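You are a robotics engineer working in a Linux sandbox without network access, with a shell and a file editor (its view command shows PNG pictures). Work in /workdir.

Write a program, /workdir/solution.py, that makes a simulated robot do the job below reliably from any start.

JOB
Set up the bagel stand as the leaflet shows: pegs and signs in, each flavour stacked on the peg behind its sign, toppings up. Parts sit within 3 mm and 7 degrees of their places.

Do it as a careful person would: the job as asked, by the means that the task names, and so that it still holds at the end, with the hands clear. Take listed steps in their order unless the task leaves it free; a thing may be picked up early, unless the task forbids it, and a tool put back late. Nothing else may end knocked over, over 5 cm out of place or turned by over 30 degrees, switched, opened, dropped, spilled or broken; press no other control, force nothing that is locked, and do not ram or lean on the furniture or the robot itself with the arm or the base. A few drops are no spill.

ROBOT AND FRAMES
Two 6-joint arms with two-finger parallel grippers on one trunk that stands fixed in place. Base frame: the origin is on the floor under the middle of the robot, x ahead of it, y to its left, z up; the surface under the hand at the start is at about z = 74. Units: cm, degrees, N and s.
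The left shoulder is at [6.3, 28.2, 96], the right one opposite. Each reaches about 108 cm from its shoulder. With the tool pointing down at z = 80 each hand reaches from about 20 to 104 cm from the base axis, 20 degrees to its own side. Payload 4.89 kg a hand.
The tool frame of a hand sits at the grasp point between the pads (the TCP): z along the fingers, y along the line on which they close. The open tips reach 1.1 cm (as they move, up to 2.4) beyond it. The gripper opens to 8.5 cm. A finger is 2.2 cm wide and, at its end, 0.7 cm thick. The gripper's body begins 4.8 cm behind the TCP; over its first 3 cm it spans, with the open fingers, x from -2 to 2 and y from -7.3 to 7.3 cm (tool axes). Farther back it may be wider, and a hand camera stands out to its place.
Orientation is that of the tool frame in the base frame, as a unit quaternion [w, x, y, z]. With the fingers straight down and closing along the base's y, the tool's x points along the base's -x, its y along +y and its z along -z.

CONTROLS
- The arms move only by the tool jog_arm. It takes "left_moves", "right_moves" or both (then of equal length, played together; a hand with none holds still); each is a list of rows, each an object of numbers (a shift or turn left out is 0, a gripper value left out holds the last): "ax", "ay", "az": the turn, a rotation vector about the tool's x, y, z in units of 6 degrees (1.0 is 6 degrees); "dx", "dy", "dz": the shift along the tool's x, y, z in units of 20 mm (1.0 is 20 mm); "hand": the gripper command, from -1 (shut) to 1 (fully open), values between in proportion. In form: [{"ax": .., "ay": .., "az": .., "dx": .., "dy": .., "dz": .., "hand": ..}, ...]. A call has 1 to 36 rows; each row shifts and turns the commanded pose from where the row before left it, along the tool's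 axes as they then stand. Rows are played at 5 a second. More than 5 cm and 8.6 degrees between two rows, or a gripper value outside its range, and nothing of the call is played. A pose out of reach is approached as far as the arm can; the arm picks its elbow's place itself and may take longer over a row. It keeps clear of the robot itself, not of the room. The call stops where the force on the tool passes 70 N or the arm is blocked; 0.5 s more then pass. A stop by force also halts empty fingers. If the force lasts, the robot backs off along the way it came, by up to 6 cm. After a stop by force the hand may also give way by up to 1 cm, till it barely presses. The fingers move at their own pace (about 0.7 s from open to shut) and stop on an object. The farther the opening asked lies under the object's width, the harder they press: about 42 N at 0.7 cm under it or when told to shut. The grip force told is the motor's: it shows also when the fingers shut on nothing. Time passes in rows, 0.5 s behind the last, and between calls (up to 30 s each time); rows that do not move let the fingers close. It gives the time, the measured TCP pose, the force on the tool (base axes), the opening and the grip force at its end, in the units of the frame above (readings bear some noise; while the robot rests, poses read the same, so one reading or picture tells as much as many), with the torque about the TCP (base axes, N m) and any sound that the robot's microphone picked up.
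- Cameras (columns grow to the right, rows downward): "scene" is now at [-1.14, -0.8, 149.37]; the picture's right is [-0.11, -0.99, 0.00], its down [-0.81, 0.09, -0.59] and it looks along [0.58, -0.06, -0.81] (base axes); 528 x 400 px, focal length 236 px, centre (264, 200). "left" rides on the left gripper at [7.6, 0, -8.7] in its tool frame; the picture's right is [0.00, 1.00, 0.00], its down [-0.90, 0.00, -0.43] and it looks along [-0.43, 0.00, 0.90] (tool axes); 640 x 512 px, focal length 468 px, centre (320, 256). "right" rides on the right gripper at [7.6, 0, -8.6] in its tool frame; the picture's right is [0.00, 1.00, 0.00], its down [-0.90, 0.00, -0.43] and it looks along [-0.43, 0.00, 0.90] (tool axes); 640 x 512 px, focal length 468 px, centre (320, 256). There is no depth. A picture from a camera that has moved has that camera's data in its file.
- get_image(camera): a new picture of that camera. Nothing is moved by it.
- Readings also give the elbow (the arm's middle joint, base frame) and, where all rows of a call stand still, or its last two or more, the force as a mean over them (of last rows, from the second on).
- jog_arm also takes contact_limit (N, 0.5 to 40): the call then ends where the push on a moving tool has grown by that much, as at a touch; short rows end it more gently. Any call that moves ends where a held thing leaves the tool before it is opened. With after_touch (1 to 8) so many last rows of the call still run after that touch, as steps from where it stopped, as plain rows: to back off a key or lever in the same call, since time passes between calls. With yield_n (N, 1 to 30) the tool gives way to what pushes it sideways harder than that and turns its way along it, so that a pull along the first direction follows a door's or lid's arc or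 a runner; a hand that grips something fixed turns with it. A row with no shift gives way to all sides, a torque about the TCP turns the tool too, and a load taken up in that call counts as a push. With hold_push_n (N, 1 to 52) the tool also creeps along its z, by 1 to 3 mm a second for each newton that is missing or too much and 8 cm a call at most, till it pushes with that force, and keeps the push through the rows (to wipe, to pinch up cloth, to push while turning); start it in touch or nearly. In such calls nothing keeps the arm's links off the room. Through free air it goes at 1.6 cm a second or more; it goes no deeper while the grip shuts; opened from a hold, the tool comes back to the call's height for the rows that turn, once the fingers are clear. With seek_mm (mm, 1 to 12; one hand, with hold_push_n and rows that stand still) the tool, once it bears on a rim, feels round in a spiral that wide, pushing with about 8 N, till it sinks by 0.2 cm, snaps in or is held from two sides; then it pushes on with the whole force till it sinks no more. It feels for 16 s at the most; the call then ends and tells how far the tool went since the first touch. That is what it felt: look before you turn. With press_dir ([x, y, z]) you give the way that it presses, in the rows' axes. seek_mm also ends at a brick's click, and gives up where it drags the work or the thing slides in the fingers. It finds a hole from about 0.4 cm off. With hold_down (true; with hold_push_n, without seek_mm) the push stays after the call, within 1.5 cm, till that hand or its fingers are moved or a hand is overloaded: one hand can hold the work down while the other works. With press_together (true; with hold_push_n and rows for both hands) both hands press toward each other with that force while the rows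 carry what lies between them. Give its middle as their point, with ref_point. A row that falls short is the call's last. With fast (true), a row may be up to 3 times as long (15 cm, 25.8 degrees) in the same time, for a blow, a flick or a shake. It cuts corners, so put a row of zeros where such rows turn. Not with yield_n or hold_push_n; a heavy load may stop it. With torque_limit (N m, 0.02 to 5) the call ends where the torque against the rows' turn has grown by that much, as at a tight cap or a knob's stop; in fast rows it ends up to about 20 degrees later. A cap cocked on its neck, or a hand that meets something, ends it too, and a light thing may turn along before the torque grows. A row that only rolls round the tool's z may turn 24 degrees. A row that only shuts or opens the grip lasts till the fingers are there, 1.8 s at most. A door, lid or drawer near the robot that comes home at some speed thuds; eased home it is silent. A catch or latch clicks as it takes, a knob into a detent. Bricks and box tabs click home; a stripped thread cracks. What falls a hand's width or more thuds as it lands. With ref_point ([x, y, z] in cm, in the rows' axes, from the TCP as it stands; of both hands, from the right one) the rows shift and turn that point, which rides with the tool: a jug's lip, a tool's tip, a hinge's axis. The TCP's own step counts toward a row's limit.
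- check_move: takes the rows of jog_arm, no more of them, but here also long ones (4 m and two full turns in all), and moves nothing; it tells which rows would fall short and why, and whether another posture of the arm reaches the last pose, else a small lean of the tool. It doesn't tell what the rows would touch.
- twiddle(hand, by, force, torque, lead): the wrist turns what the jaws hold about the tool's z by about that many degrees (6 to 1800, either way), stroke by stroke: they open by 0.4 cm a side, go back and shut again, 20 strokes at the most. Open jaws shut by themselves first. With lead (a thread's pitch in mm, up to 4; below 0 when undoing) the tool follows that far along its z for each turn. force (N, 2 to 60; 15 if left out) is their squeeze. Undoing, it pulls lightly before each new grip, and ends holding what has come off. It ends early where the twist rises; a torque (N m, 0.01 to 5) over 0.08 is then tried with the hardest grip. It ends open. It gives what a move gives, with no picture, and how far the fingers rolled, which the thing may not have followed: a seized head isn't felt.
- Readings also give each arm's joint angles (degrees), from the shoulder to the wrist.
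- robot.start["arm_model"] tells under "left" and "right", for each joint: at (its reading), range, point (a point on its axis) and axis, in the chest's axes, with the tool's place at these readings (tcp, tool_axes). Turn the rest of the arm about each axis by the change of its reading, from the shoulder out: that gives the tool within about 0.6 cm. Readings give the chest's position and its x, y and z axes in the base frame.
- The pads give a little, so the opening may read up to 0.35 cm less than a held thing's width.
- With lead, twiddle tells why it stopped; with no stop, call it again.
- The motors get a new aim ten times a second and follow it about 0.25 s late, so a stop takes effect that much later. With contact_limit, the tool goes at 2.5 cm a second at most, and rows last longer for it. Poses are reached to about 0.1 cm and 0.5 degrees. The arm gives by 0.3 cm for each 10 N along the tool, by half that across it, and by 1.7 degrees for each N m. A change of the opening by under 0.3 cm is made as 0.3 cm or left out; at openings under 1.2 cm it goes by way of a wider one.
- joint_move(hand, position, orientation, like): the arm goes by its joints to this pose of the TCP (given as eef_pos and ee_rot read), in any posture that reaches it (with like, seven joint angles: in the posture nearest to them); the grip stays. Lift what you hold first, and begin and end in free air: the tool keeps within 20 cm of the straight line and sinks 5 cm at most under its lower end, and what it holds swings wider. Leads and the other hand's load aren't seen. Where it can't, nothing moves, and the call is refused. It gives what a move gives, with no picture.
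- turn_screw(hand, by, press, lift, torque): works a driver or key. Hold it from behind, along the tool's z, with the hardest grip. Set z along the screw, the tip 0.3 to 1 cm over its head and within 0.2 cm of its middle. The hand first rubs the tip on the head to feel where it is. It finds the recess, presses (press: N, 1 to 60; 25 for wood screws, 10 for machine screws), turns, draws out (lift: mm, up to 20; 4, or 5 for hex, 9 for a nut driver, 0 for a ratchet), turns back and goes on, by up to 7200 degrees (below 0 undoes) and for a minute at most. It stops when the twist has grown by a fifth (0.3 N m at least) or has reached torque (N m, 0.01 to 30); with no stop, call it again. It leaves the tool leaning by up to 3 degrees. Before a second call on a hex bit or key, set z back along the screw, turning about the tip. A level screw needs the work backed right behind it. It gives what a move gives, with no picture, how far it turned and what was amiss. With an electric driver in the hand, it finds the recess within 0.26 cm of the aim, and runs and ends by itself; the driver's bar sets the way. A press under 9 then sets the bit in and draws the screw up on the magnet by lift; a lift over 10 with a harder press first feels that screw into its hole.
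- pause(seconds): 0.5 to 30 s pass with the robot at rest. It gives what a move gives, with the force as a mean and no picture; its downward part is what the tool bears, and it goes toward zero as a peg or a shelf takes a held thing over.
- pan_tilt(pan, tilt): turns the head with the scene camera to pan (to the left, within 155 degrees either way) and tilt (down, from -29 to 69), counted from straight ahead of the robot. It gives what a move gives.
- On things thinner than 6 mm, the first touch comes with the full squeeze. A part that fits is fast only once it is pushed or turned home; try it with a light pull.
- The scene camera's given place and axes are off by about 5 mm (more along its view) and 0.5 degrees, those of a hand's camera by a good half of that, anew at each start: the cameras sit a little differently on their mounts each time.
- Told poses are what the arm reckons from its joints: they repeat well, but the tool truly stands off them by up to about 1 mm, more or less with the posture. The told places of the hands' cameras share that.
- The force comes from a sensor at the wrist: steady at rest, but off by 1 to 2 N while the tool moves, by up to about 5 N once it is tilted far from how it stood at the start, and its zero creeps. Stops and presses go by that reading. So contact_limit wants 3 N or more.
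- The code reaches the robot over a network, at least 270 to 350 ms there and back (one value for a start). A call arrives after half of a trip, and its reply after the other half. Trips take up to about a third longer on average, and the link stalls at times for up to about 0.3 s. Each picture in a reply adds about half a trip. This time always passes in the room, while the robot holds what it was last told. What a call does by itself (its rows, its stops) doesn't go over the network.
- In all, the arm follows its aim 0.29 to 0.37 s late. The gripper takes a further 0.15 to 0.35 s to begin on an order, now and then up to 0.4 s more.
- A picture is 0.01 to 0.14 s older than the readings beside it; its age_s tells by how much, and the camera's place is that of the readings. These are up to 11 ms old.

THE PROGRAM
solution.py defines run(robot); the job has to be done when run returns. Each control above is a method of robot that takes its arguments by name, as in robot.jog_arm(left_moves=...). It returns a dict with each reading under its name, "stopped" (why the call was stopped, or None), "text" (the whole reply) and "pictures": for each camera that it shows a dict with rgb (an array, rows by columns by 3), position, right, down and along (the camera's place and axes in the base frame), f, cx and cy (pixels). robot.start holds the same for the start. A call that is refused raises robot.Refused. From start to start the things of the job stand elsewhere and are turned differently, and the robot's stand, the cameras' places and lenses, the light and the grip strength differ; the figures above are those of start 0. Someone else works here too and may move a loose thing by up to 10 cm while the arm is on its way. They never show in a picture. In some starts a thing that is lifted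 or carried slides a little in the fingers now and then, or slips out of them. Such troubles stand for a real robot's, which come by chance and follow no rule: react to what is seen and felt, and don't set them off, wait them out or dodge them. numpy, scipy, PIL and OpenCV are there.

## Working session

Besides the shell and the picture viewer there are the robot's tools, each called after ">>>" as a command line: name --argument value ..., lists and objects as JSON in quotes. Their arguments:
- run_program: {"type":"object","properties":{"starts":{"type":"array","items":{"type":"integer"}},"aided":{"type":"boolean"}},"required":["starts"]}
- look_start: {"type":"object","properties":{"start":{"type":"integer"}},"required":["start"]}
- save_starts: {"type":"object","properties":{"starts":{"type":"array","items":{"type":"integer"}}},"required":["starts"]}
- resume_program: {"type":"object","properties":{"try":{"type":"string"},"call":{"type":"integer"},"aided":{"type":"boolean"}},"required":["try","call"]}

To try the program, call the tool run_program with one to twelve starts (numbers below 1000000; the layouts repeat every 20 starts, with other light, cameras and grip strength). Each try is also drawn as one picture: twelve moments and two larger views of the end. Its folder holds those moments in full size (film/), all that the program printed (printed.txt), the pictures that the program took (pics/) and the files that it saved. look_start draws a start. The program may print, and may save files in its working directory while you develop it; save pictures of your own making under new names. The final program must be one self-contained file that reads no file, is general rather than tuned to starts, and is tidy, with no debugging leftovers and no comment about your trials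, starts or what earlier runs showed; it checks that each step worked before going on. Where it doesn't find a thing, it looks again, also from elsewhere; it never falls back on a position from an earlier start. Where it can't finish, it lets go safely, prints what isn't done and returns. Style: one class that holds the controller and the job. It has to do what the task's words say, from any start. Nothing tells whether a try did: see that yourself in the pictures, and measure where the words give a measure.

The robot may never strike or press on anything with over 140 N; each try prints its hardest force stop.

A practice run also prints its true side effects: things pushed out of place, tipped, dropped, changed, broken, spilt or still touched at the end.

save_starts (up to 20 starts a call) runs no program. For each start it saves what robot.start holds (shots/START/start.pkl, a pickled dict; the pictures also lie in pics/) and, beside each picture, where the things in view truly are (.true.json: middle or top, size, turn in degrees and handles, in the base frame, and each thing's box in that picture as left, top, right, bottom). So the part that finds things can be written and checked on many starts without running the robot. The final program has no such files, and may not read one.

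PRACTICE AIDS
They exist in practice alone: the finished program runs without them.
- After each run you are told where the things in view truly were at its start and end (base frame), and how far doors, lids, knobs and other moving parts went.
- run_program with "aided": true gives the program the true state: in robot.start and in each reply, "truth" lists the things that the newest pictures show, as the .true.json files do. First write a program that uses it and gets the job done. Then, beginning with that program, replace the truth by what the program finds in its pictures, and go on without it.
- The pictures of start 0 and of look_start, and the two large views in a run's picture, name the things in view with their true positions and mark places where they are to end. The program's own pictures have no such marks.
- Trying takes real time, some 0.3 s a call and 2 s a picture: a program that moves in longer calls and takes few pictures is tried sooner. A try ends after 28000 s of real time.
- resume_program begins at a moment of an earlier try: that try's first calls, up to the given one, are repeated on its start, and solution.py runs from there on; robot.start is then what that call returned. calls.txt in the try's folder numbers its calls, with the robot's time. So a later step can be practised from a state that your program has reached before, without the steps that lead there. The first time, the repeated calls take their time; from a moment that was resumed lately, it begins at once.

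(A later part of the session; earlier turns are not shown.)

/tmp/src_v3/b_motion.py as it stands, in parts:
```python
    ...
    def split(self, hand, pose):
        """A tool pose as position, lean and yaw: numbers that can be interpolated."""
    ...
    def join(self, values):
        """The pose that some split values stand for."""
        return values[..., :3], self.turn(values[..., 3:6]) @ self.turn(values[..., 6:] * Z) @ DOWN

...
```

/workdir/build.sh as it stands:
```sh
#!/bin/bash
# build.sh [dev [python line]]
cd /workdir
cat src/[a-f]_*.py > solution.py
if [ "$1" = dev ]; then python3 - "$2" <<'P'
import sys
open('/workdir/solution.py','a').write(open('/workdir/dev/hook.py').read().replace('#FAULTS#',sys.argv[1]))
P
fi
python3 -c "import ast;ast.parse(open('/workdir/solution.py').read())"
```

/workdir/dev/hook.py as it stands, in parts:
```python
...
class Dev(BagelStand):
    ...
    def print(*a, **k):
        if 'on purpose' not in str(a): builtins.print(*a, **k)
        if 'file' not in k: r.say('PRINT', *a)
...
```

```bash
cd /workdir; ls runs/032_start104; cat > dev/meas.py <<'P'
# paste "truly, at the end" lines on stdin
import sys,re,numpy as np
COL={'flax':-1,'sesame':0,'beetroot':1}
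for line in sys.stdin:
    if ':' not in line: continue
    tag,rest=line.split(':',1)
    T=[(m[1].strip(),np.array([float(x) for x in m[2].split(',')]),float(m[3])) for m in re.finditer(r'([a-z ]+?) (?:middle )?\[([^\]]+)\](?:, turned)? ?(-?[\d.]+)?',rest) if m[3] or m.groups()[2] is not None] if 'turned' in rest else []
    b=T[0]; a=np.radians(b[2]); R=np.array([[np.cos(a),-np.sin(a)],[np.sin(a),np.cos(a)]]); o=[]
    for n,p,y in T[1:]:
        if n.split()[-1] not in('peg','sign','bagel'): continue
        l=R.T@(p-b[1])[:2]; c=COL.get(n.split()[0],round(l[0]/8.8)); e=l-[c*8.8,-4.4 if 'sign' in n else 2]
        o.append((np.linalg.norm(e),n[:4]+n.split()[-1][0]+'%.0f'%p[2]))
    print(tag,len(o),' '.join('%s:%.2f'%(n,e) for e,n in sorted(o,reverse=True)))
P
python3 dev/meas.py <<'E'
104: marble stand base middle [46.5, 0.8, 75.3], turned -3.0 degrees; short peg middle [55.4, 2.4, 79.6], turned -102.0 degrees; flax sign middle [37.5, -3.2, 77.3], turned -3.0 degrees; flax bagel middle [37.8, 3.1, 77.6], turned -120.0 degrees; flax bagel middle [37.8, 3.2, 79.6], turned -54.0 degrees; flax bagel middle [37.9, 3.2, 81.6], turned 66.0 degrees; long peg middle [46.6, 2.8, 80.6], turned -93.0 degrees; sesame sign middle [46.3, -3.7, 77.3], turned -3.0 degrees; sesame bagel middle [46.6, 2.8, 77.6], turned -78.0 degrees; sesame bagel middle [46.6, 2.8, 79.6], turned -10.0 degrees; sesame bagel middle [46.6, 2.7, 81.6], turned 96.0 degrees; sesame bagel middle [46.6, 2.8, 83.6], turned -166.0 degrees; short peg middle [37.8, 3.2, 79.6], turned -98.0 degrees; beetroot sign middle [55.1, -4.1, 77.3], turned -3.0 degrees; beetroot bagel middle [55.3, 2.5, 77.6], turned -52.0 degrees; beetroot bagel middle [55.4, 2.4, 81.6], turned 40.0 degrees
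105: marble stand base middle [51.7, -10.3, 75.3], turned -93.0 degrees; short peg middle [53.3, -19.3, 79.6], turned -83.0 degrees; flax sign middle [47.8, -1.4, 77.3], turned -93.0 degrees; flax bagel middle [54.2, -1.6, 77.6], turned -94.0 degrees; flax bagel middle [54.1, -1.6, 79.6], turned -1.0 degrees; flax bagel middle [54.2, -1.7, 81.6], turned 84.0 degrees; long peg middle [53.7, -10.5, 80.6], turned -73.0 degrees; sesame sign middle [47.3, -10.2, 77.3], turned -93.0 degrees; sesame bagel middle [53.5, -10.6, 77.6], turned -41.0 degrees; sesame bagel middle [53.7, -10.4, 79.6], turned 25.0 degrees; sesame bagel middle [53.7, -10.4, 81.6], turned 128.0 degrees; sesame bagel middle [53.7, -10.5, 83.6], turned 172.0 degrees; short peg middle [54.2, -1.7, 79.6], turned -78.0 degrees; beetroot sign middle [46.9, -19.0, 77.3], turned -93.0 degrees; beetroot bagel middle [53.3, -19.2, 77.6], turned -30.0 degrees; beetroot bagel middle [53.2, -19.2, 79.6], turned 57.0 degrees
108: marble stand base middle [54.8, 1.9, 75.3], turned 177.0 degrees; short peg middle [46.0, 0.4, 79.6], turned -99.0 degrees; flax sign middle [63.9, 5.9, 77.3], turned 177.0 degrees; flax bagel middle [63.5, -0.6, 79.6], turned -81.0 degrees; flax bagel middle [63.6, -0.5, 77.6], turned -19.0 degrees; flax bagel middle [63.4, -0.8, 81.6], turned 61.0 degrees; long peg middle [54.8, -0.2, 80.6], turned -103.0 degrees; sesame sign middle [55.2, 6.2, 77.3], turned 177.0 degrees; sesame bagel middle [54.8, -0.1, 79.6], turned -54.0 degrees; sesame bagel middle [54.7, -0.1, 77.6], turned 36.0 degrees; sesame bagel middle [54.8, -0.1, 83.6], turned 129.0 degrees; sesame bagel middle [54.8, -0.1, 81.6], turned -177.0 degrees; short peg middle [63.5, -0.6, 79.6], turned -98.0 degrees; beetroot sign middle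 [46.3, 6.7, 77.3], turned 177.0 degrees; beetroot bagel middle [46.1, 0.3, 77.6], turned -61.0 degrees; beetroot bagel middle [45.9, 0.5, 79.6], turned 51.0 degrees
112: marble stand base middle [50.2, -10.5, 75.3], turned 53.0 degrees; flax sign middle [48.3, -20.3, 77.3], turned 53.0 degrees; flax bagel middle [43.3, -16.3, 79.6], turned -76.0 degrees; flax bagel middle [43.2, -16.4, 77.6], turned -28.0 degrees; flax bagel middle [43.3, -16.3, 81.6], turned 43.0 degrees; sesame sign middle [53.7, -13.2, 77.3], turned 52.0 degrees; sesame bagel middle [48.7, -9.3, 77.6], turned -120.0 degrees; sesame bagel middle [48.6, -9.3, 79.6], turned 9.0 degrees; sesame bagel middle [48.6, -9.3, 81.6], turned 59.0 degrees; sesame bagel middle [48.6, -9.3, 83.6], turned 135.0 degrees; beetroot sign middle [59.0, -6.2, 77.3], turned 53.0 degrees; beetroot bagel middle [54.0, -2.4, 77.6], turned -21.0 degrees; beetroot bagel middle [53.9, -2.3, 79.6], turned 17.0 degrees; beetroot bagel middle [54.0, -2.3, 81.6], turned 85.0 degrees
100: marble stand base middle [48.8, -6.0, 75.3], turned -84.0 degrees; short peg middle [51.8, -14.6, 79.6], turned -89.0 degrees; flax sign middle [43.6, 2.3, 77.3], turned -84.0 degrees; flax bagel middle [49.9, 3.0, 79.6], turned -80.0 degrees; flax bagel middle [49.9, 3.1, 77.6], turned -24.0 degrees; flax bagel middle [49.9, 2.9, 81.6], turned 58.0 degrees; long peg middle [50.9, -5.8, 80.6], turned -88.0 degrees; sesame sign middle [44.6, -6.6, 77.3], turned -84.0 degrees; sesame bagel middle [50.8, -5.8, 77.6], turned -33.0 degrees; sesame bagel middle [50.8, -5.7, 79.6], turned 15.0 degrees; sesame bagel middle [50.7, -5.9, 81.6], turned 114.0 degrees; sesame bagel middle [50.8, -5.8, 83.6], turned -166.0 degrees; short peg middle [49.9, 2.9, 79.6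], turned -84.0 degrees; beetroot sign middle [45.4, -15.3, 77.3], turned -83.0 degrees; beetroot bagel middle [51.8, -14.5, 77.6], turned -31.0 degrees; beetroot bagel middle [51.7, -14.6, 81.6], turned 49.0 degrees
103: marble stand base middle [51.0, -2.3, 75.3], turned -28.0 degrees; short peg middle [59.7, -4.7, 79.6], turned -122.0 degrees; flax sign middle [41.3, -2.0, 77.3], turned -28.0 degrees; flax bagel middle [44.2, 3.5, 77.6], turned -85.0 degrees; flax bagel middle [44.2, 3.5, 79.6], turned -2.0 degrees; flax bagel middle [44.3, 3.6, 81.6], turned 57.0 degrees; long peg middle [52.0, -0.6, 80.6], turned -113.0 degrees; sesame sign middle [48.9, -6.2, 77.3], turned -29.0 degrees; sesame bagel middle [52.0, -0.6, 77.6], turned -29.0 degrees; sesame bagel middle [52.0, -0.6, 79.6], turned 19.0 degrees; sesame bagel middle [52.0, -0.6, 83.6], turned 78.0 degrees; sesame bagel middle [52.0, -0.5, 81.6], turned -160.0 degrees; beetroot sign middle [56.8, -10.3, 77.3], turned -28.0 degrees; beetroot bagel middle [59.7, -4.7, 77.6], turned -36.0 degrees; beetroot bagel middle [59.8, -4.7, 79.6], turned 56.0 degrees; beetroot bagel middle [59.7, -4.7, 81.6], turned 148.0 degrees
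E
```

```text
calls.txt
film
film.png
pics
printed.txt
solution.py
104 15 beetb78:0.19 flaxb78:0.16 sesas77:0.11 flaxb82:0.10 sesab82:0.10 flaxs77:0.07 shorp80:0.06 beetb82:0.06 beets77:0.06 shorp80:0.06 flaxb80:0.06 sesab84:0.01 sesab80:0.01 sesab78:0.01 longp81:0.01
105 15 sesab78:0.28 beets77:0.15 sesas77:0.13 shorp80:0.12 flaxs77:0.12 sesab84:0.10 longp81:0.10 shorp80:0.09 flaxb82:0.09 beetb78:0.06 flaxb80:0.06 flaxb78:0.05 beetb80:0.04 sesab82:0.01 sesab80:0.01
108 15 flaxb82:0.26 beetb78:0.20 sesas77:0.19 longp81:0.15 beetb80:0.14 flaxb78:0.13 flaxs77:0.11 sesab84:0.10 sesab82:0.10 sesab80:0.10 shorp80:0.10 beets77:0.08 shorp80:0.05 flaxb80:0.05 sesab78:0.01
112 13 flaxs77:0.17 beetb78:0.17 flaxb78:0.13 beetb82:0.11 sesab78:0.10 beets77:0.08 sesas77:0.05 beetb80:0.03 flaxb82:0.03 flaxb80:0.03 sesab84:0.00 sesab82:0.00 sesab80:0.00
100 15 sesas77:0.22 flaxb78:0.14 sesab82:0.14 longp81:0.11 shorp80:0.11 beets77:0.10 beetb78:0.10 flaxs77:0.10 sesab80:0.09 shorp80:0.07 flaxb82:0.07 beetb82:0.06 flaxb80:0.05 sesab84:0.01 sesab78:0.01
103 15 flaxs77:0.15 flaxb82:0.13 flaxb80:0.10 flaxb78:0.10 beetb80:0.10 beets77:0.10 sesab84:0.09 sesab80:0.09 sesab78:0.09 longp81:0.09 sesab82:0.07 sesas77:0.04 shorp80:0.04 beetb82:0.04 beetb78:0.04
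```

View /workdir/runs/032_start105/film.png

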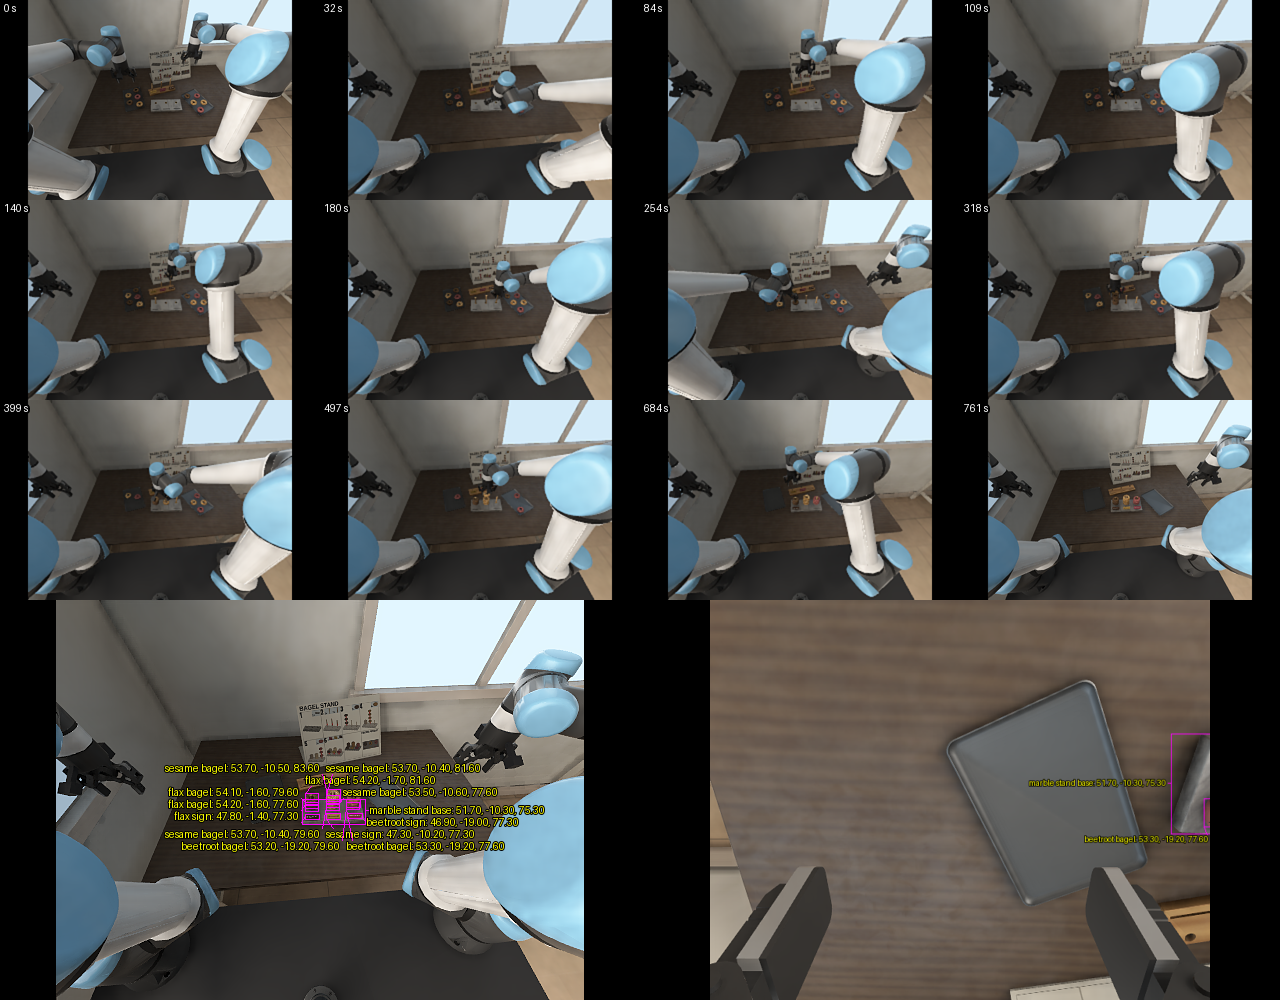

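```bash
cd /workdir; ./build.sh dev ""
```

```text
(no output)
```

>>> run_program --starts '[201,202,206,207,209,210,211,213]' --aided true

```text
start 201: the program ran to its end; ended at 806 s after 400 calls; force stops 0; side effects: none; picture: runs/033_start201/film.png
truly, at the start (base frame, cm): marble stand base middle [46.4, -3.2, 75.3], turned -176.0 degrees; short peg middle [68.3, 0.5, 79.2], turned -90.0 degrees; flax sign middle [63.9, -8.5, 76.9], turned -90.0 degrees; flax bagel middle [64.0, 22.3, 75.4], turned -117.0 degrees; flax bagel middle [55.9, 35.3, 75.4], turned -47.0 degrees; flax bagel middle [63.2, -21.4, 75.4], turned 70.0 degrees; long peg middle [68.3, -8.5, 80.2], turned -90.0 degrees; sesame sign middle [63.9, 9.5, 76.9], turned -90.0 degrees; sesame bagel middle [48.5, 30.1, 75.4], turned -92.0 degrees; sesame bagel middle [63.7, 31.5, 75.4], turned -22.0 degrees; sesame bagel middle [55.1, -24.4, 75.4], turned 95.0 degrees; sesame bagel middle [53.6, -33.3, 75.4], turned 165.0 degrees; short peg middle [68.3, 9.5, 79.2], turned -90.0 degrees; beetroot sign middle [63.9, 0.5, 76.9], turned -90.0 degrees; beetroot bagel middle [56.3, 26.3, 75.4], turned -67.0 degrees; beetroot bagel middle [46.8, -27.3, 75.4], turned 50.0 degrees
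truly, at the end (base frame, cm): marble stand base middle [46.4, -3.2, 75.3], turned -176.0 degrees; short peg middle [37.8, -5.8, 79.6], turned -96.0 degrees; flax sign middle [54.9, 1.8, 77.3], turned -176.0 degrees; flax bagel middle [55.4, -4.6, 77.6], turned -119.0 degrees; flax bagel middle [55.4, -4.6, 79.6], turned -84.0 degrees; flax bagel middle [55.3, -4.7, 81.6], turned 70.0 degrees; long peg middle [46.5, -5.2, 80.6], turned -86.0 degrees; sesame sign middle [46.2, 1.2, 77.3], turned -176.0 degrees; sesame bagel middle [46.7, -5.3, 77.6], turned -93.0 degrees; sesame bagel middle [46.6, -5.3, 79.6], turned -27.0 degrees; sesame bagel middle [46.6, -5.2, 83.6], turned 121.0 degrees; sesame bagel middle [46.5, -5.3, 81.6], turned -156.0 degrees; short peg middle [55.4, -4.6, 79.6], turned -92.0 degrees; beetroot sign middle [37.4, 0.5, 77.3], turned -176.0 degrees; beetroot bagel middle [37.8, -5.9, 77.6], turned -93.0 degrees; beetroot bagel middle [37.9, -5.8, 79.6], turned 52.0 degrees
The bagel stand is set up.
clock 806 cpu 19 calls 400 pics 114 attempts 16 drops 0

start 202: the program ran to its end; ended at 801 s after 408 calls; force stops 0; side effects: none; picture: runs/033_start202/film.png
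truly, at the start (base frame, cm): marble stand base middle [50.1, -9.7, 75.3], turned -95.0 degrees; short peg middle [68.2, -12.6, 79.2], turned -96.0 degrees; flax sign middle [62.9, -21.1, 76.9], turned -96.0 degrees; flax bagel middle [62.6, 11.8, 75.4], turned -117.0 degrees; flax bagel middle [54.6, 24.7, 75.4], turned -47.0 degrees; flax bagel middle [58.0, -35.1, 75.4], turned 49.0 degrees; long peg middle [67.2, -21.5, 80.2], turned -96.0 degrees; sesame sign middle [64.7, -3.2, 76.9], turned -96.0 degrees; sesame bagel middle [47.1, 19.7, 75.4], turned -92.0 degrees; sesame bagel middle [62.4, 20.9, 75.4], turned -22.0 degrees; sesame bagel middle [49.3, -35.1, 75.4], turned 74.0 degrees; sesame bagel middle [44.8, -42.8, 75.4], turned 144.0 degrees; short peg middle [69.1, -3.6, 79.2], turned -96.0 degrees; beetroot sign middle [63.8, -12.1, 76.9], turned -96.0 degrees; beetroot bagel middle [54.9, 15.8, 75.4], turned -67.0 degrees; beetroot bagel middle [40.6, -34.8, 75.4], turned 29.0 degrees
truly, at the end (base frame, cm): marble stand base middle [50.1, -9.7, 75.3], turned -95.0 degrees; short peg middle [51.5, -18.6, 79.6], turned -100.0 degrees; flax sign middle [46.4, -0.7, 77.3], turned -94.0 degrees; flax bagel middle [52.7, -1.1, 77.6], turned -136.0 degrees; flax bagel middle [52.8, -1.1, 79.6], turned -44.0 degrees; flax bagel middle [52.9, -0.9, 81.6], turned 48.0 degrees; long peg middle [52.2, -9.9, 80.6], turned -90.0 degrees; sesame sign middle [45.8, -9.4, 77.3], turned -95.0 degrees; sesame bagel middle [52.1, -9.9, 79.6], turned -92.0 degrees; sesame bagel middle [52.1, -9.8, 77.6], turned -22.0 degrees; sesame bagel middle [52.0, -9.9, 81.6], turned 73.0 degrees; sesame bagel middle [52.0, -9.9, 83.6], turned 170.0 degrees; short peg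 middle [52.9, -1.1, 79.6], turned -94.0 degrees; beetroot sign middle [45.1, -18.1, 77.3], turned -94.0 degrees; beetroot bagel middle [51.4, -18.6, 77.6], turned -59.0 degrees; beetroot bagel middle [51.4, -18.6, 79.6], turned 36.0 degrees
The bagel stand is set up.
clock 801 cpu 20 calls 408 pics 115 attempts 16 drops 0

start 206: the program ran to its end; ended at 953 s after 467 calls; force stops 0; side effects: none; picture: runs/033_start206/film.png
truly, at the start (base frame, cm): marble stand base middle [51.6, -0.3, 75.3], turned 96.0 degrees; short peg middle [68.9, -0.6, 79.2], turned -79.0 degrees; flax sign middle [66.2, -10.3, 76.9], turned -79.0 degrees; flax bagel middle [69.9, 23.1, 75.4], turned -105.0 degrees; flax bagel middle [59.4, 34.2, 75.4], turned -35.0 degrees; flax bagel middle [63.5, -20.9, 75.4], turned 49.0 degrees; long peg middle [70.6, -9.4, 80.2], turned -79.0 degrees; sesame sign middle [62.9, 7.4, 76.9], turned -79.0 degrees; sesame bagel middle [53.2, 27.7, 75.4], turned -80.0 degrees; sesame bagel middle [67.8, 32.0, 75.4], turned -10.0 degrees; sesame bagel middle [54.8, -20.9, 75.4], turned 74.0 degrees; sesame bagel middle [50.2, -28.6, 75.4], turned 144.0 degrees; short peg middle [67.2, 8.2, 79.2], turned -79.0 degrees; beetroot sign middle [64.5, -1.4, 76.9], turned -79.0 degrees; beetroot bagel middle [61.6, 25.5, 75.4], turned -55.0 degrees; beetroot bagel middle [46.1, -20.6, 75.4], turned 29.0 degrees
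truly, at the end (base frame, cm): marble stand base middle [51.6, -0.3, 75.3], turned 96.0 degrees; short peg middle [48.7, 8.2, 79.6], turned -79.0 degrees; flax sign middle [56.9, -8.7, 77.3], turned 96.0 degrees; flax bagel middle [50.6, -9.3, 77.6], turned -110.0 degrees; flax bagel middle [50.5, -9.3, 79.6], turned -86.0 degrees; flax bagel middle [50.5, -9.4, 81.6], turned 85.0 degrees; long peg middle [49.7, -0.6, 80.6], turned -79.0 degrees; sesame sign middle [56.1, 0.1, 77.3], turned 96.0 degrees; sesame bagel middle [49.6, -0.5, 79.6], turned -81.0 degrees; sesame bagel middle [49.7, -0.6, 77.6], turned -23.0 degrees; sesame bagel middle [49.6, -0.5, 83.6], turned 74.0 degrees; sesame bagel middle [49.6, -0.5, 81.6], turned 153.0 degrees; beetroot sign middle [55.2, 8.8, 77.3], turned 96.0 degrees; beetroot bagel middle [48.7, 8.2, 77.6], turned -60.0 degrees; beetroot bagel middle [48.6, 8.2, 79.6], turned 23.0 degrees; beetroot bagel middle [48.6, 8.1, 81.6], turned 98.0 degrees
The bagel stand is set up.
clock 953 cpu 21 calls 467 pics 128 attempts 16 drops 0

start 207: the program ran to its end; ended at 861 s after 430 calls; force stops 0; side effects: none; picture: runs/033_start207/film.png
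truly, at the start (base frame, cm): marble stand base middle [44.8, -5.7, 75.3], turned 55.0 degrees; short peg middle [69.9, -7.4, 79.2], turned -96.0 degrees; flax sign middle [64.6, -15.9, 76.9], turned -96.0 degrees; flax bagel middle [59.4, 20.7, 75.4], turned -82.0 degrees; flax bagel middle [45.4, 26.8, 75.4], turned -12.0 degrees; flax bagel middle [66.9, -32.0, 75.4], turned 41.0 degrees; long peg middle [68.9, -16.4, 80.2], turned -96.0 degrees; sesame sign middle [66.4, 2.0, 76.9], turned -96.0 degrees; sesame bagel middle [42.2, 18.4, 75.4], turned -57.0 degrees; sesame bagel middle [54.0, 28.0, 75.4], turned 13.0 degrees; sesame bagel middle [58.3, -30.8, 75.4], turned 66.0 degrees; sesame bagel middle [52.7, -37.8, 75.4], turned 136.0 degrees; short peg middle [70.8, 1.6, 79.2], turned -96.0 degrees; beetroot sign middle [65.5, -6.9, 76.9], turned -96.0 degrees; beetroot bagel middle [50.8, 19.6, 75.4], turned -32.0 degrees; beetroot bagel middle [49.7, -29.3, 75.4], turned 21.0 degrees
truly, at the end (base frame, cm): marble stand base middle [44.8, -5.7, 75.3], turned 55.0 degrees; flax sign middle [43.3, -15.4, 77.3], turned 54.0 degrees; flax bagel middle [38.1, -11.8, 77.6], turned -98.0 degrees; flax bagel middle [38.1, -11.7, 79.6], turned -19.0 degrees; flax bagel middle [38.1, -11.7, 81.6], turned 44.0 degrees; sesame sign middle [48.3, -8.2, 77.3], turned 55.0 degrees; sesame bagel middle [43.1, -4.6, 77.6], turned -44.0 degrees; sesame bagel middle [43.1, -4.5, 79.6], turned 11.0 degrees; sesame bagel middle [43.2, -4.6, 81.6], turned 67.0 degrees; sesame bagel middle [43.1, -4.6, 83.6], turned 138.0 degrees; beetroot sign middle [53.4, -1.1, 77.3], turned 54.0 degrees; beetroot bagel middle [48.1, 2.6, 77.6], turned -20.0 degrees; beetroot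 bagel middle [48.1, 2.6, 79.6], turned 65.0 degrees; beetroot bagel middle [48.3, 2.7, 81.6], turned 87.0 degrees; small baking tray middle [57.7, -34.6, 74.6], turned -99.0 degrees; small baking tray middle [50.3, 23.5, 74.6], turned -82.0 degrees
The bagel stand is set up.
clock 861 cpu 20 calls 430 pics 118 attempts 16 drops 0

start 209: the program ran to its end; ended at 952 s after 478 calls; force stops 0; side effects: none; picture: runs/033_start209/film.png
truly, at the start (base frame, cm): marble stand base middle [46.6, -6.0, 75.3], turned -39.0 degrees; short peg middle [74.1, -7.9, 79.2], turned -91.0 degrees; flax sign middle [69.6, -16.8, 76.9], turned -91.0 degrees; flax bagel middle [73.7, 23.2, 75.4], turned -71.0 degrees; flax bagel middle [58.7, 26.3, 75.4], turned -1.0 degrees; flax bagel middle [61.3, -29.9, 75.4], turned 40.0 degrees; long peg middle [74.0, -16.9, 80.2], turned -91.0 degrees; sesame sign middle [69.8, 1.2, 76.9], turned -91.0 degrees; sesame bagel middle [57.3, 17.5, 75.4], turned -46.0 degrees; sesame bagel middle [66.9, 29.3, 75.4], turned 24.0 degrees; sesame bagel middle [52.7, -28.5, 75.4], turned 65.0 degrees; sesame bagel middle [47.0, -35.4, 75.4], turned 135.0 degrees; short peg middle [74.2, 1.1, 79.2], turned -91.0 degrees; beetroot sign middle [69.7, -7.8, 76.9], turned -91.0 degrees; beetroot bagel middle [65.5, 20.4, 75.4], turned -21.0 degrees; beetroot bagel middle [44.2, -26.8, 75.4], turned 20.0 degrees
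truly, at the end (base frame, cm): marble stand base middle [46.6, -6.0, 75.3], turned -39.0 degrees; short peg middle [54.8, -10.0, 79.6], turned -95.0 degrees; flax sign middle [37.1, -3.8, 77.3], turned -39.0 degrees; flax bagel middle [41.2, 1.2, 77.6], turned -57.0 degrees; flax bagel middle [41.1, 1.2, 79.6], turned -6.0 degrees; flax bagel middle [41.1, 1.1, 81.6], turned 38.0 degrees; long peg middle [48.0, -4.5, 80.6], turned -85.0 degrees; sesame sign middle [43.9, -9.3, 77.3], turned -40.0 degrees; sesame bagel middle [47.9, -4.4, 77.6], turned -36.0 degrees; sesame bagel middle [47.9, -4.5, 79.6], turned 24.0 degrees; sesame bagel middle [47.8, -4.4, 83.6], turned 68.0 degrees; sesame bagel middle [47.9, -4.5, 81.6], turned 138.0 degrees; beetroot sign middle [50.7, -15.0, 77.3], turned -39.0 degrees; beetroot bagel middle [54.7, -10.1, 77.6], turned -5.0 degrees; beetroot bagel middle [54.7, -10.1, 79.6], turned 26.0 degrees; beetroot bagel middle [54.8, -10.0, 81.6], turned 88.0 degrees
flax bagel: the flax bagel did not come along
the flax bagel slipped out
The bagel stand is set up.
clock 952 cpu 23 calls 478 pics 132 attempts 17 drops 0

start 210: the program ran to its end; ended at 804 s after 401 calls; force stops 0; side effects: none; picture: runs/033_start210/film.png
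truly, at the start (base frame, cm): marble stand base middle [48.7, -6.1, 75.3], turned 171.0 degrees; short peg middle [73.9, 3.7, 79.2], turned -99.0 degrees; flax sign middle [68.3, -4.5, 76.9], turned -99.0 degrees; flax bagel middle [58.1, 19.4, 75.4], turned -97.0 degrees; flax bagel middle [46.0, 28.8, 75.4], turned -27.0 degrees; flax bagel middle [65.4, -26.1, 75.4], turned 49.0 degrees; long peg middle [72.6, -5.2, 80.2], turned -99.0 degrees; sesame sign middle [70.9, 13.3, 76.9], turned -99.0 degrees; sesame bagel middle [40.8, 21.5, 75.4], turned -72.0 degrees; sesame bagel middle [54.7, 27.9, 75.4], turned -2.0 degrees; sesame bagel middle [56.7, -26.0, 75.4], turned 74.0 degrees; sesame bagel middle [52.2, -33.7, 75.4], turned 144.0 degrees; short peg middle [75.3, 12.6, 79.2], turned -99.0 degrees; beetroot sign middle [69.6, 4.4, 76.9], turned -99.0 degrees; beetroot bagel middle [49.5, 20.6, 75.4], turned -47.0 degrees; beetroot bagel middle [48.0, -25.8, 75.4], turned 29.0 degrees
truly, at the end (base frame, cm): marble stand base middle [48.7, -6.1, 75.3], turned 171.0 degrees; short peg middle [39.7, -6.7, 79.6], turned -100.0 degrees; flax sign middle [58.1, -3.2, 77.3], turned 170.0 degrees; flax bagel middle [57.0, -9.6, 77.6], turned -99.0 degrees; flax bagel middle [57.0, -9.4, 79.6], turned -23.0 degrees; flax bagel middle [57.0, -9.6, 81.6], turned 48.0 degrees; long peg middle [48.4, -8.1, 80.6], turned -99.0 degrees; sesame sign middle [49.3, -1.7, 77.3], turned 171.0 degrees; sesame bagel middle [48.4, -8.1, 79.6], turned -72.0 degrees; sesame bagel middle [48.5, -8.1, 77.6], turned 12.0 degrees; sesame bagel middle [48.4, -8.1, 81.6], turned 76.0 degrees; sesame bagel middle [48.3, -8.2, 83.6], turned 137.0 degrees; short peg middle [57.0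, -9.5, 79.6], turned -104.0 degrees; beetroot sign middle [40.7, -0.3, 77.3], turned 171.0 degrees; beetroot bagel middle [39.6, -6.7, 81.6], turned -53.0 degrees; beetroot bagel middle [39.6, -6.6, 79.6], turned 67.0 degrees
The bagel stand is set up.
clock 804 cpu 20 calls 401 pics 114 attempts 16 drops 0

start 211: the program ran to its end; ended at 809 s after 414 calls; force stops 0; side effects: none; picture: runs/033_start211/film.png
truly, at the start (base frame, cm): marble stand base middle [40.7, -10.0, 75.3], turned -180.0 degrees; short peg middle [65.5, -11.8, 79.2], turned -95.0 degrees; flax sign middle [60.3, -20.4, 76.9], turned -95.0 degrees; flax bagel middle [67.2, 17.5, 75.4], turned -71.0 degrees; flax bagel middle [52.2, 20.5, 75.4], turned -1.0 degrees; flax bagel middle [64.5, -31.5, 75.4], turned 60.0 degrees; long peg middle [64.7, -20.8, 80.2], turned -95.0 degrees; sesame sign middle [61.9, -2.5, 76.9], turned -95.0 degrees; sesame bagel middle [50.8, 11.7, 75.4], turned -46.0 degrees; sesame bagel middle [60.4, 23.5, 75.4], turned 24.0 degrees; sesame bagel middle [55.9, -33.0, 75.4], turned 85.0 degrees; sesame bagel middle [52.9, -41.5, 75.4], turned 155.0 degrees; short peg middle [66.3, -2.9, 79.2], turned -95.0 degrees; beetroot sign middle [61.1, -11.4, 76.9], turned -95.0 degrees; beetroot bagel middle [58.9, 14.7, 75.4], turned -21.0 degrees; beetroot bagel middle [47.3, -34.4, 75.4], turned 40.0 degrees
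truly, at the end (base frame, cm): marble stand base middle [40.7, -10.0, 75.3], turned -180.0 degrees; short peg middle [31.9, -12.1, 79.6], turned -90.0 degrees; flax sign middle [49.4, -5.6, 77.3], turned -180.0 degrees; flax bagel middle [49.6, -12.0, 77.6], turned -136.0 degrees; flax bagel middle [49.5, -12.1, 79.6], turned -18.0 degrees; flax bagel middle [49.5, -12.0, 81.6], turned 56.0 degrees; long peg middle [40.7, -12.0, 80.6], turned -95.0 degrees; sesame sign middle [40.7, -5.6, 77.3], turned -180.0 degrees; sesame bagel middle [40.8, -11.9, 77.6], turned -40.0 degrees; sesame bagel middle [40.7, -11.9, 79.6], turned 29.0 degrees; sesame bagel middle [40.7, -11.9, 81.6], turned 129.0 degrees; sesame bagel middle [40.6, -12.0, 83.6], turned -166.0 degrees; short peg middle [49.4, -12.0, 79.6], turned -100.0 degrees; beetroot sign middle [31.9, -5.6, 77.3], turned -180.0 degrees; beetroot bagel middle [32.1, -12.0, 77.6], turned -35.0 degrees; beetroot bagel middle [31.9, -12.0, 79.6], turned 62.0 degrees
The bagel stand is set up.
clock 809 cpu 19 calls 414 pics 116 attempts 16 drops 0

start 213: the program ran to its end; ended at 939 s after 456 calls; force stops 0; side effects: none; picture: runs/033_start213/film.png
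truly, at the start (base frame, cm): marble stand base middle [43.6, 3.5, 75.3], turned 8.0 degrees; short peg middle [68.3, 2.6, 79.2], turned -83.0 degrees; flax sign middle [65.1, -6.9, 76.9], turned -83.0 degrees; flax bagel middle [62.8, 22.6, 75.4], turned -93.0 degrees; flax bagel middle [50.1, 31.1, 75.4], turned -23.0 degrees; flax bagel middle [71.8, -20.9, 75.4], turned 76.0 degrees; long peg middle [69.4, -6.4, 80.2], turned -83.0 degrees; sesame sign middle [62.9, 11.0, 76.9], turned -83.0 degrees; sesame bagel middle [45.4, 23.4, 75.4], turned -68.0 degrees; sesame bagel middle [58.7, 30.8, 75.4], turned 2.0 degrees; sesame bagel middle [64.0, -24.8, 75.4], turned 101.0 degrees; sesame bagel middle [63.5, -33.8, 75.4], turned 171.0 degrees; short peg middle [67.2, 11.5, 79.2], turned -83.0 degrees; beetroot sign middle [64.0, 2.0, 76.9], turned -83.0 degrees; beetroot bagel middle [54.1, 23.1, 75.4], turned -43.0 degrees; beetroot bagel middle [56.2, -28.6, 75.4], turned 56.0 degrees
truly, at the end (base frame, cm): marble stand base middle [43.6, 3.6, 75.3], turned 8.0 degrees; short peg middle [52.0, 6.8, 79.6], turned -78.0 degrees; flax sign middle [35.5, -2.1, 77.3], turned 8.0 degrees; flax bagel middle [34.7, 4.4, 79.6], turned -91.0 degrees; flax bagel middle [34.7, 4.3, 77.6], turned -22.0 degrees; flax bagel middle [34.7, 4.4, 81.6], turned 88.0 degrees; long peg middle [43.4, 5.6, 80.6], turned -82.0 degrees; sesame sign middle [44.3, -0.8, 77.3], turned 8.0 degrees; sesame bagel middle [43.4, 5.7, 79.6], turned -67.0 degrees; sesame bagel middle [43.3, 5.6, 77.6], turned -11.0 degrees; sesame bagel middle [43.3, 5.6, 83.6], turned 134.0 degrees; sesame bagel middle [43.4, 5.6, 81.6], turned -152.0 degrees; short peg middle [34.7, 4.3, 79.6],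 turned -82.0 degrees; beetroot sign middle [52.9, 0.4, 77.3], turned 8.0 degrees; beetroot bagel middle [52.1, 6.9, 77.6], turned -49.0 degrees; beetroot bagel middle [52.1, 6.9, 79.6], turned 66.0 degrees
The bagel stand is set up.
clock 939 cpu 21 calls 456 pics 120 attempts 17 drops 0
```

```bash
cd /workdir; ls; ls runs 2>/dev/null | tail -30; wc -l src/*.py; cat build.sh
```

```text
build.sh
dev
pics
runs
shots
solution.py
src
start0
view
027_start11
027_start2
027_start3
027_start6
028_start11
028_start3
028_start6
028_start9
029_start0
029_start13
029_start6
030_start1
030_start8
031_start12
031_start4
031_start5
032_start100
032_start103
032_start104
032_start105
032_start108
032_start112
033_start201
033_start202
033_start206
033_start207
033_start209
033_start210
033_start211
033_start213
  190 src/a_head.py
  210 src/b_motion.py
  286 src/c_vision.py
  348 src/d_find.py
  171 src/e_plan.py
  343 src/f_job.py
 1548 total
#!/bin/bash
# build.sh [dev [python line]]
cd /workdir
cat src/[a-f]_*.py > solution.py
if [ "$1" = dev ]; then python3 - "$2" <<'P'
import sys
open('/workdir/solution.py','a').write(open('/workdir/dev/hook.py').read().replace('#FAULTS#',sys.argv[1]))
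P
fi
python3 -c "import ast;ast.parse(open('/workdir/solution.py').read())"
```

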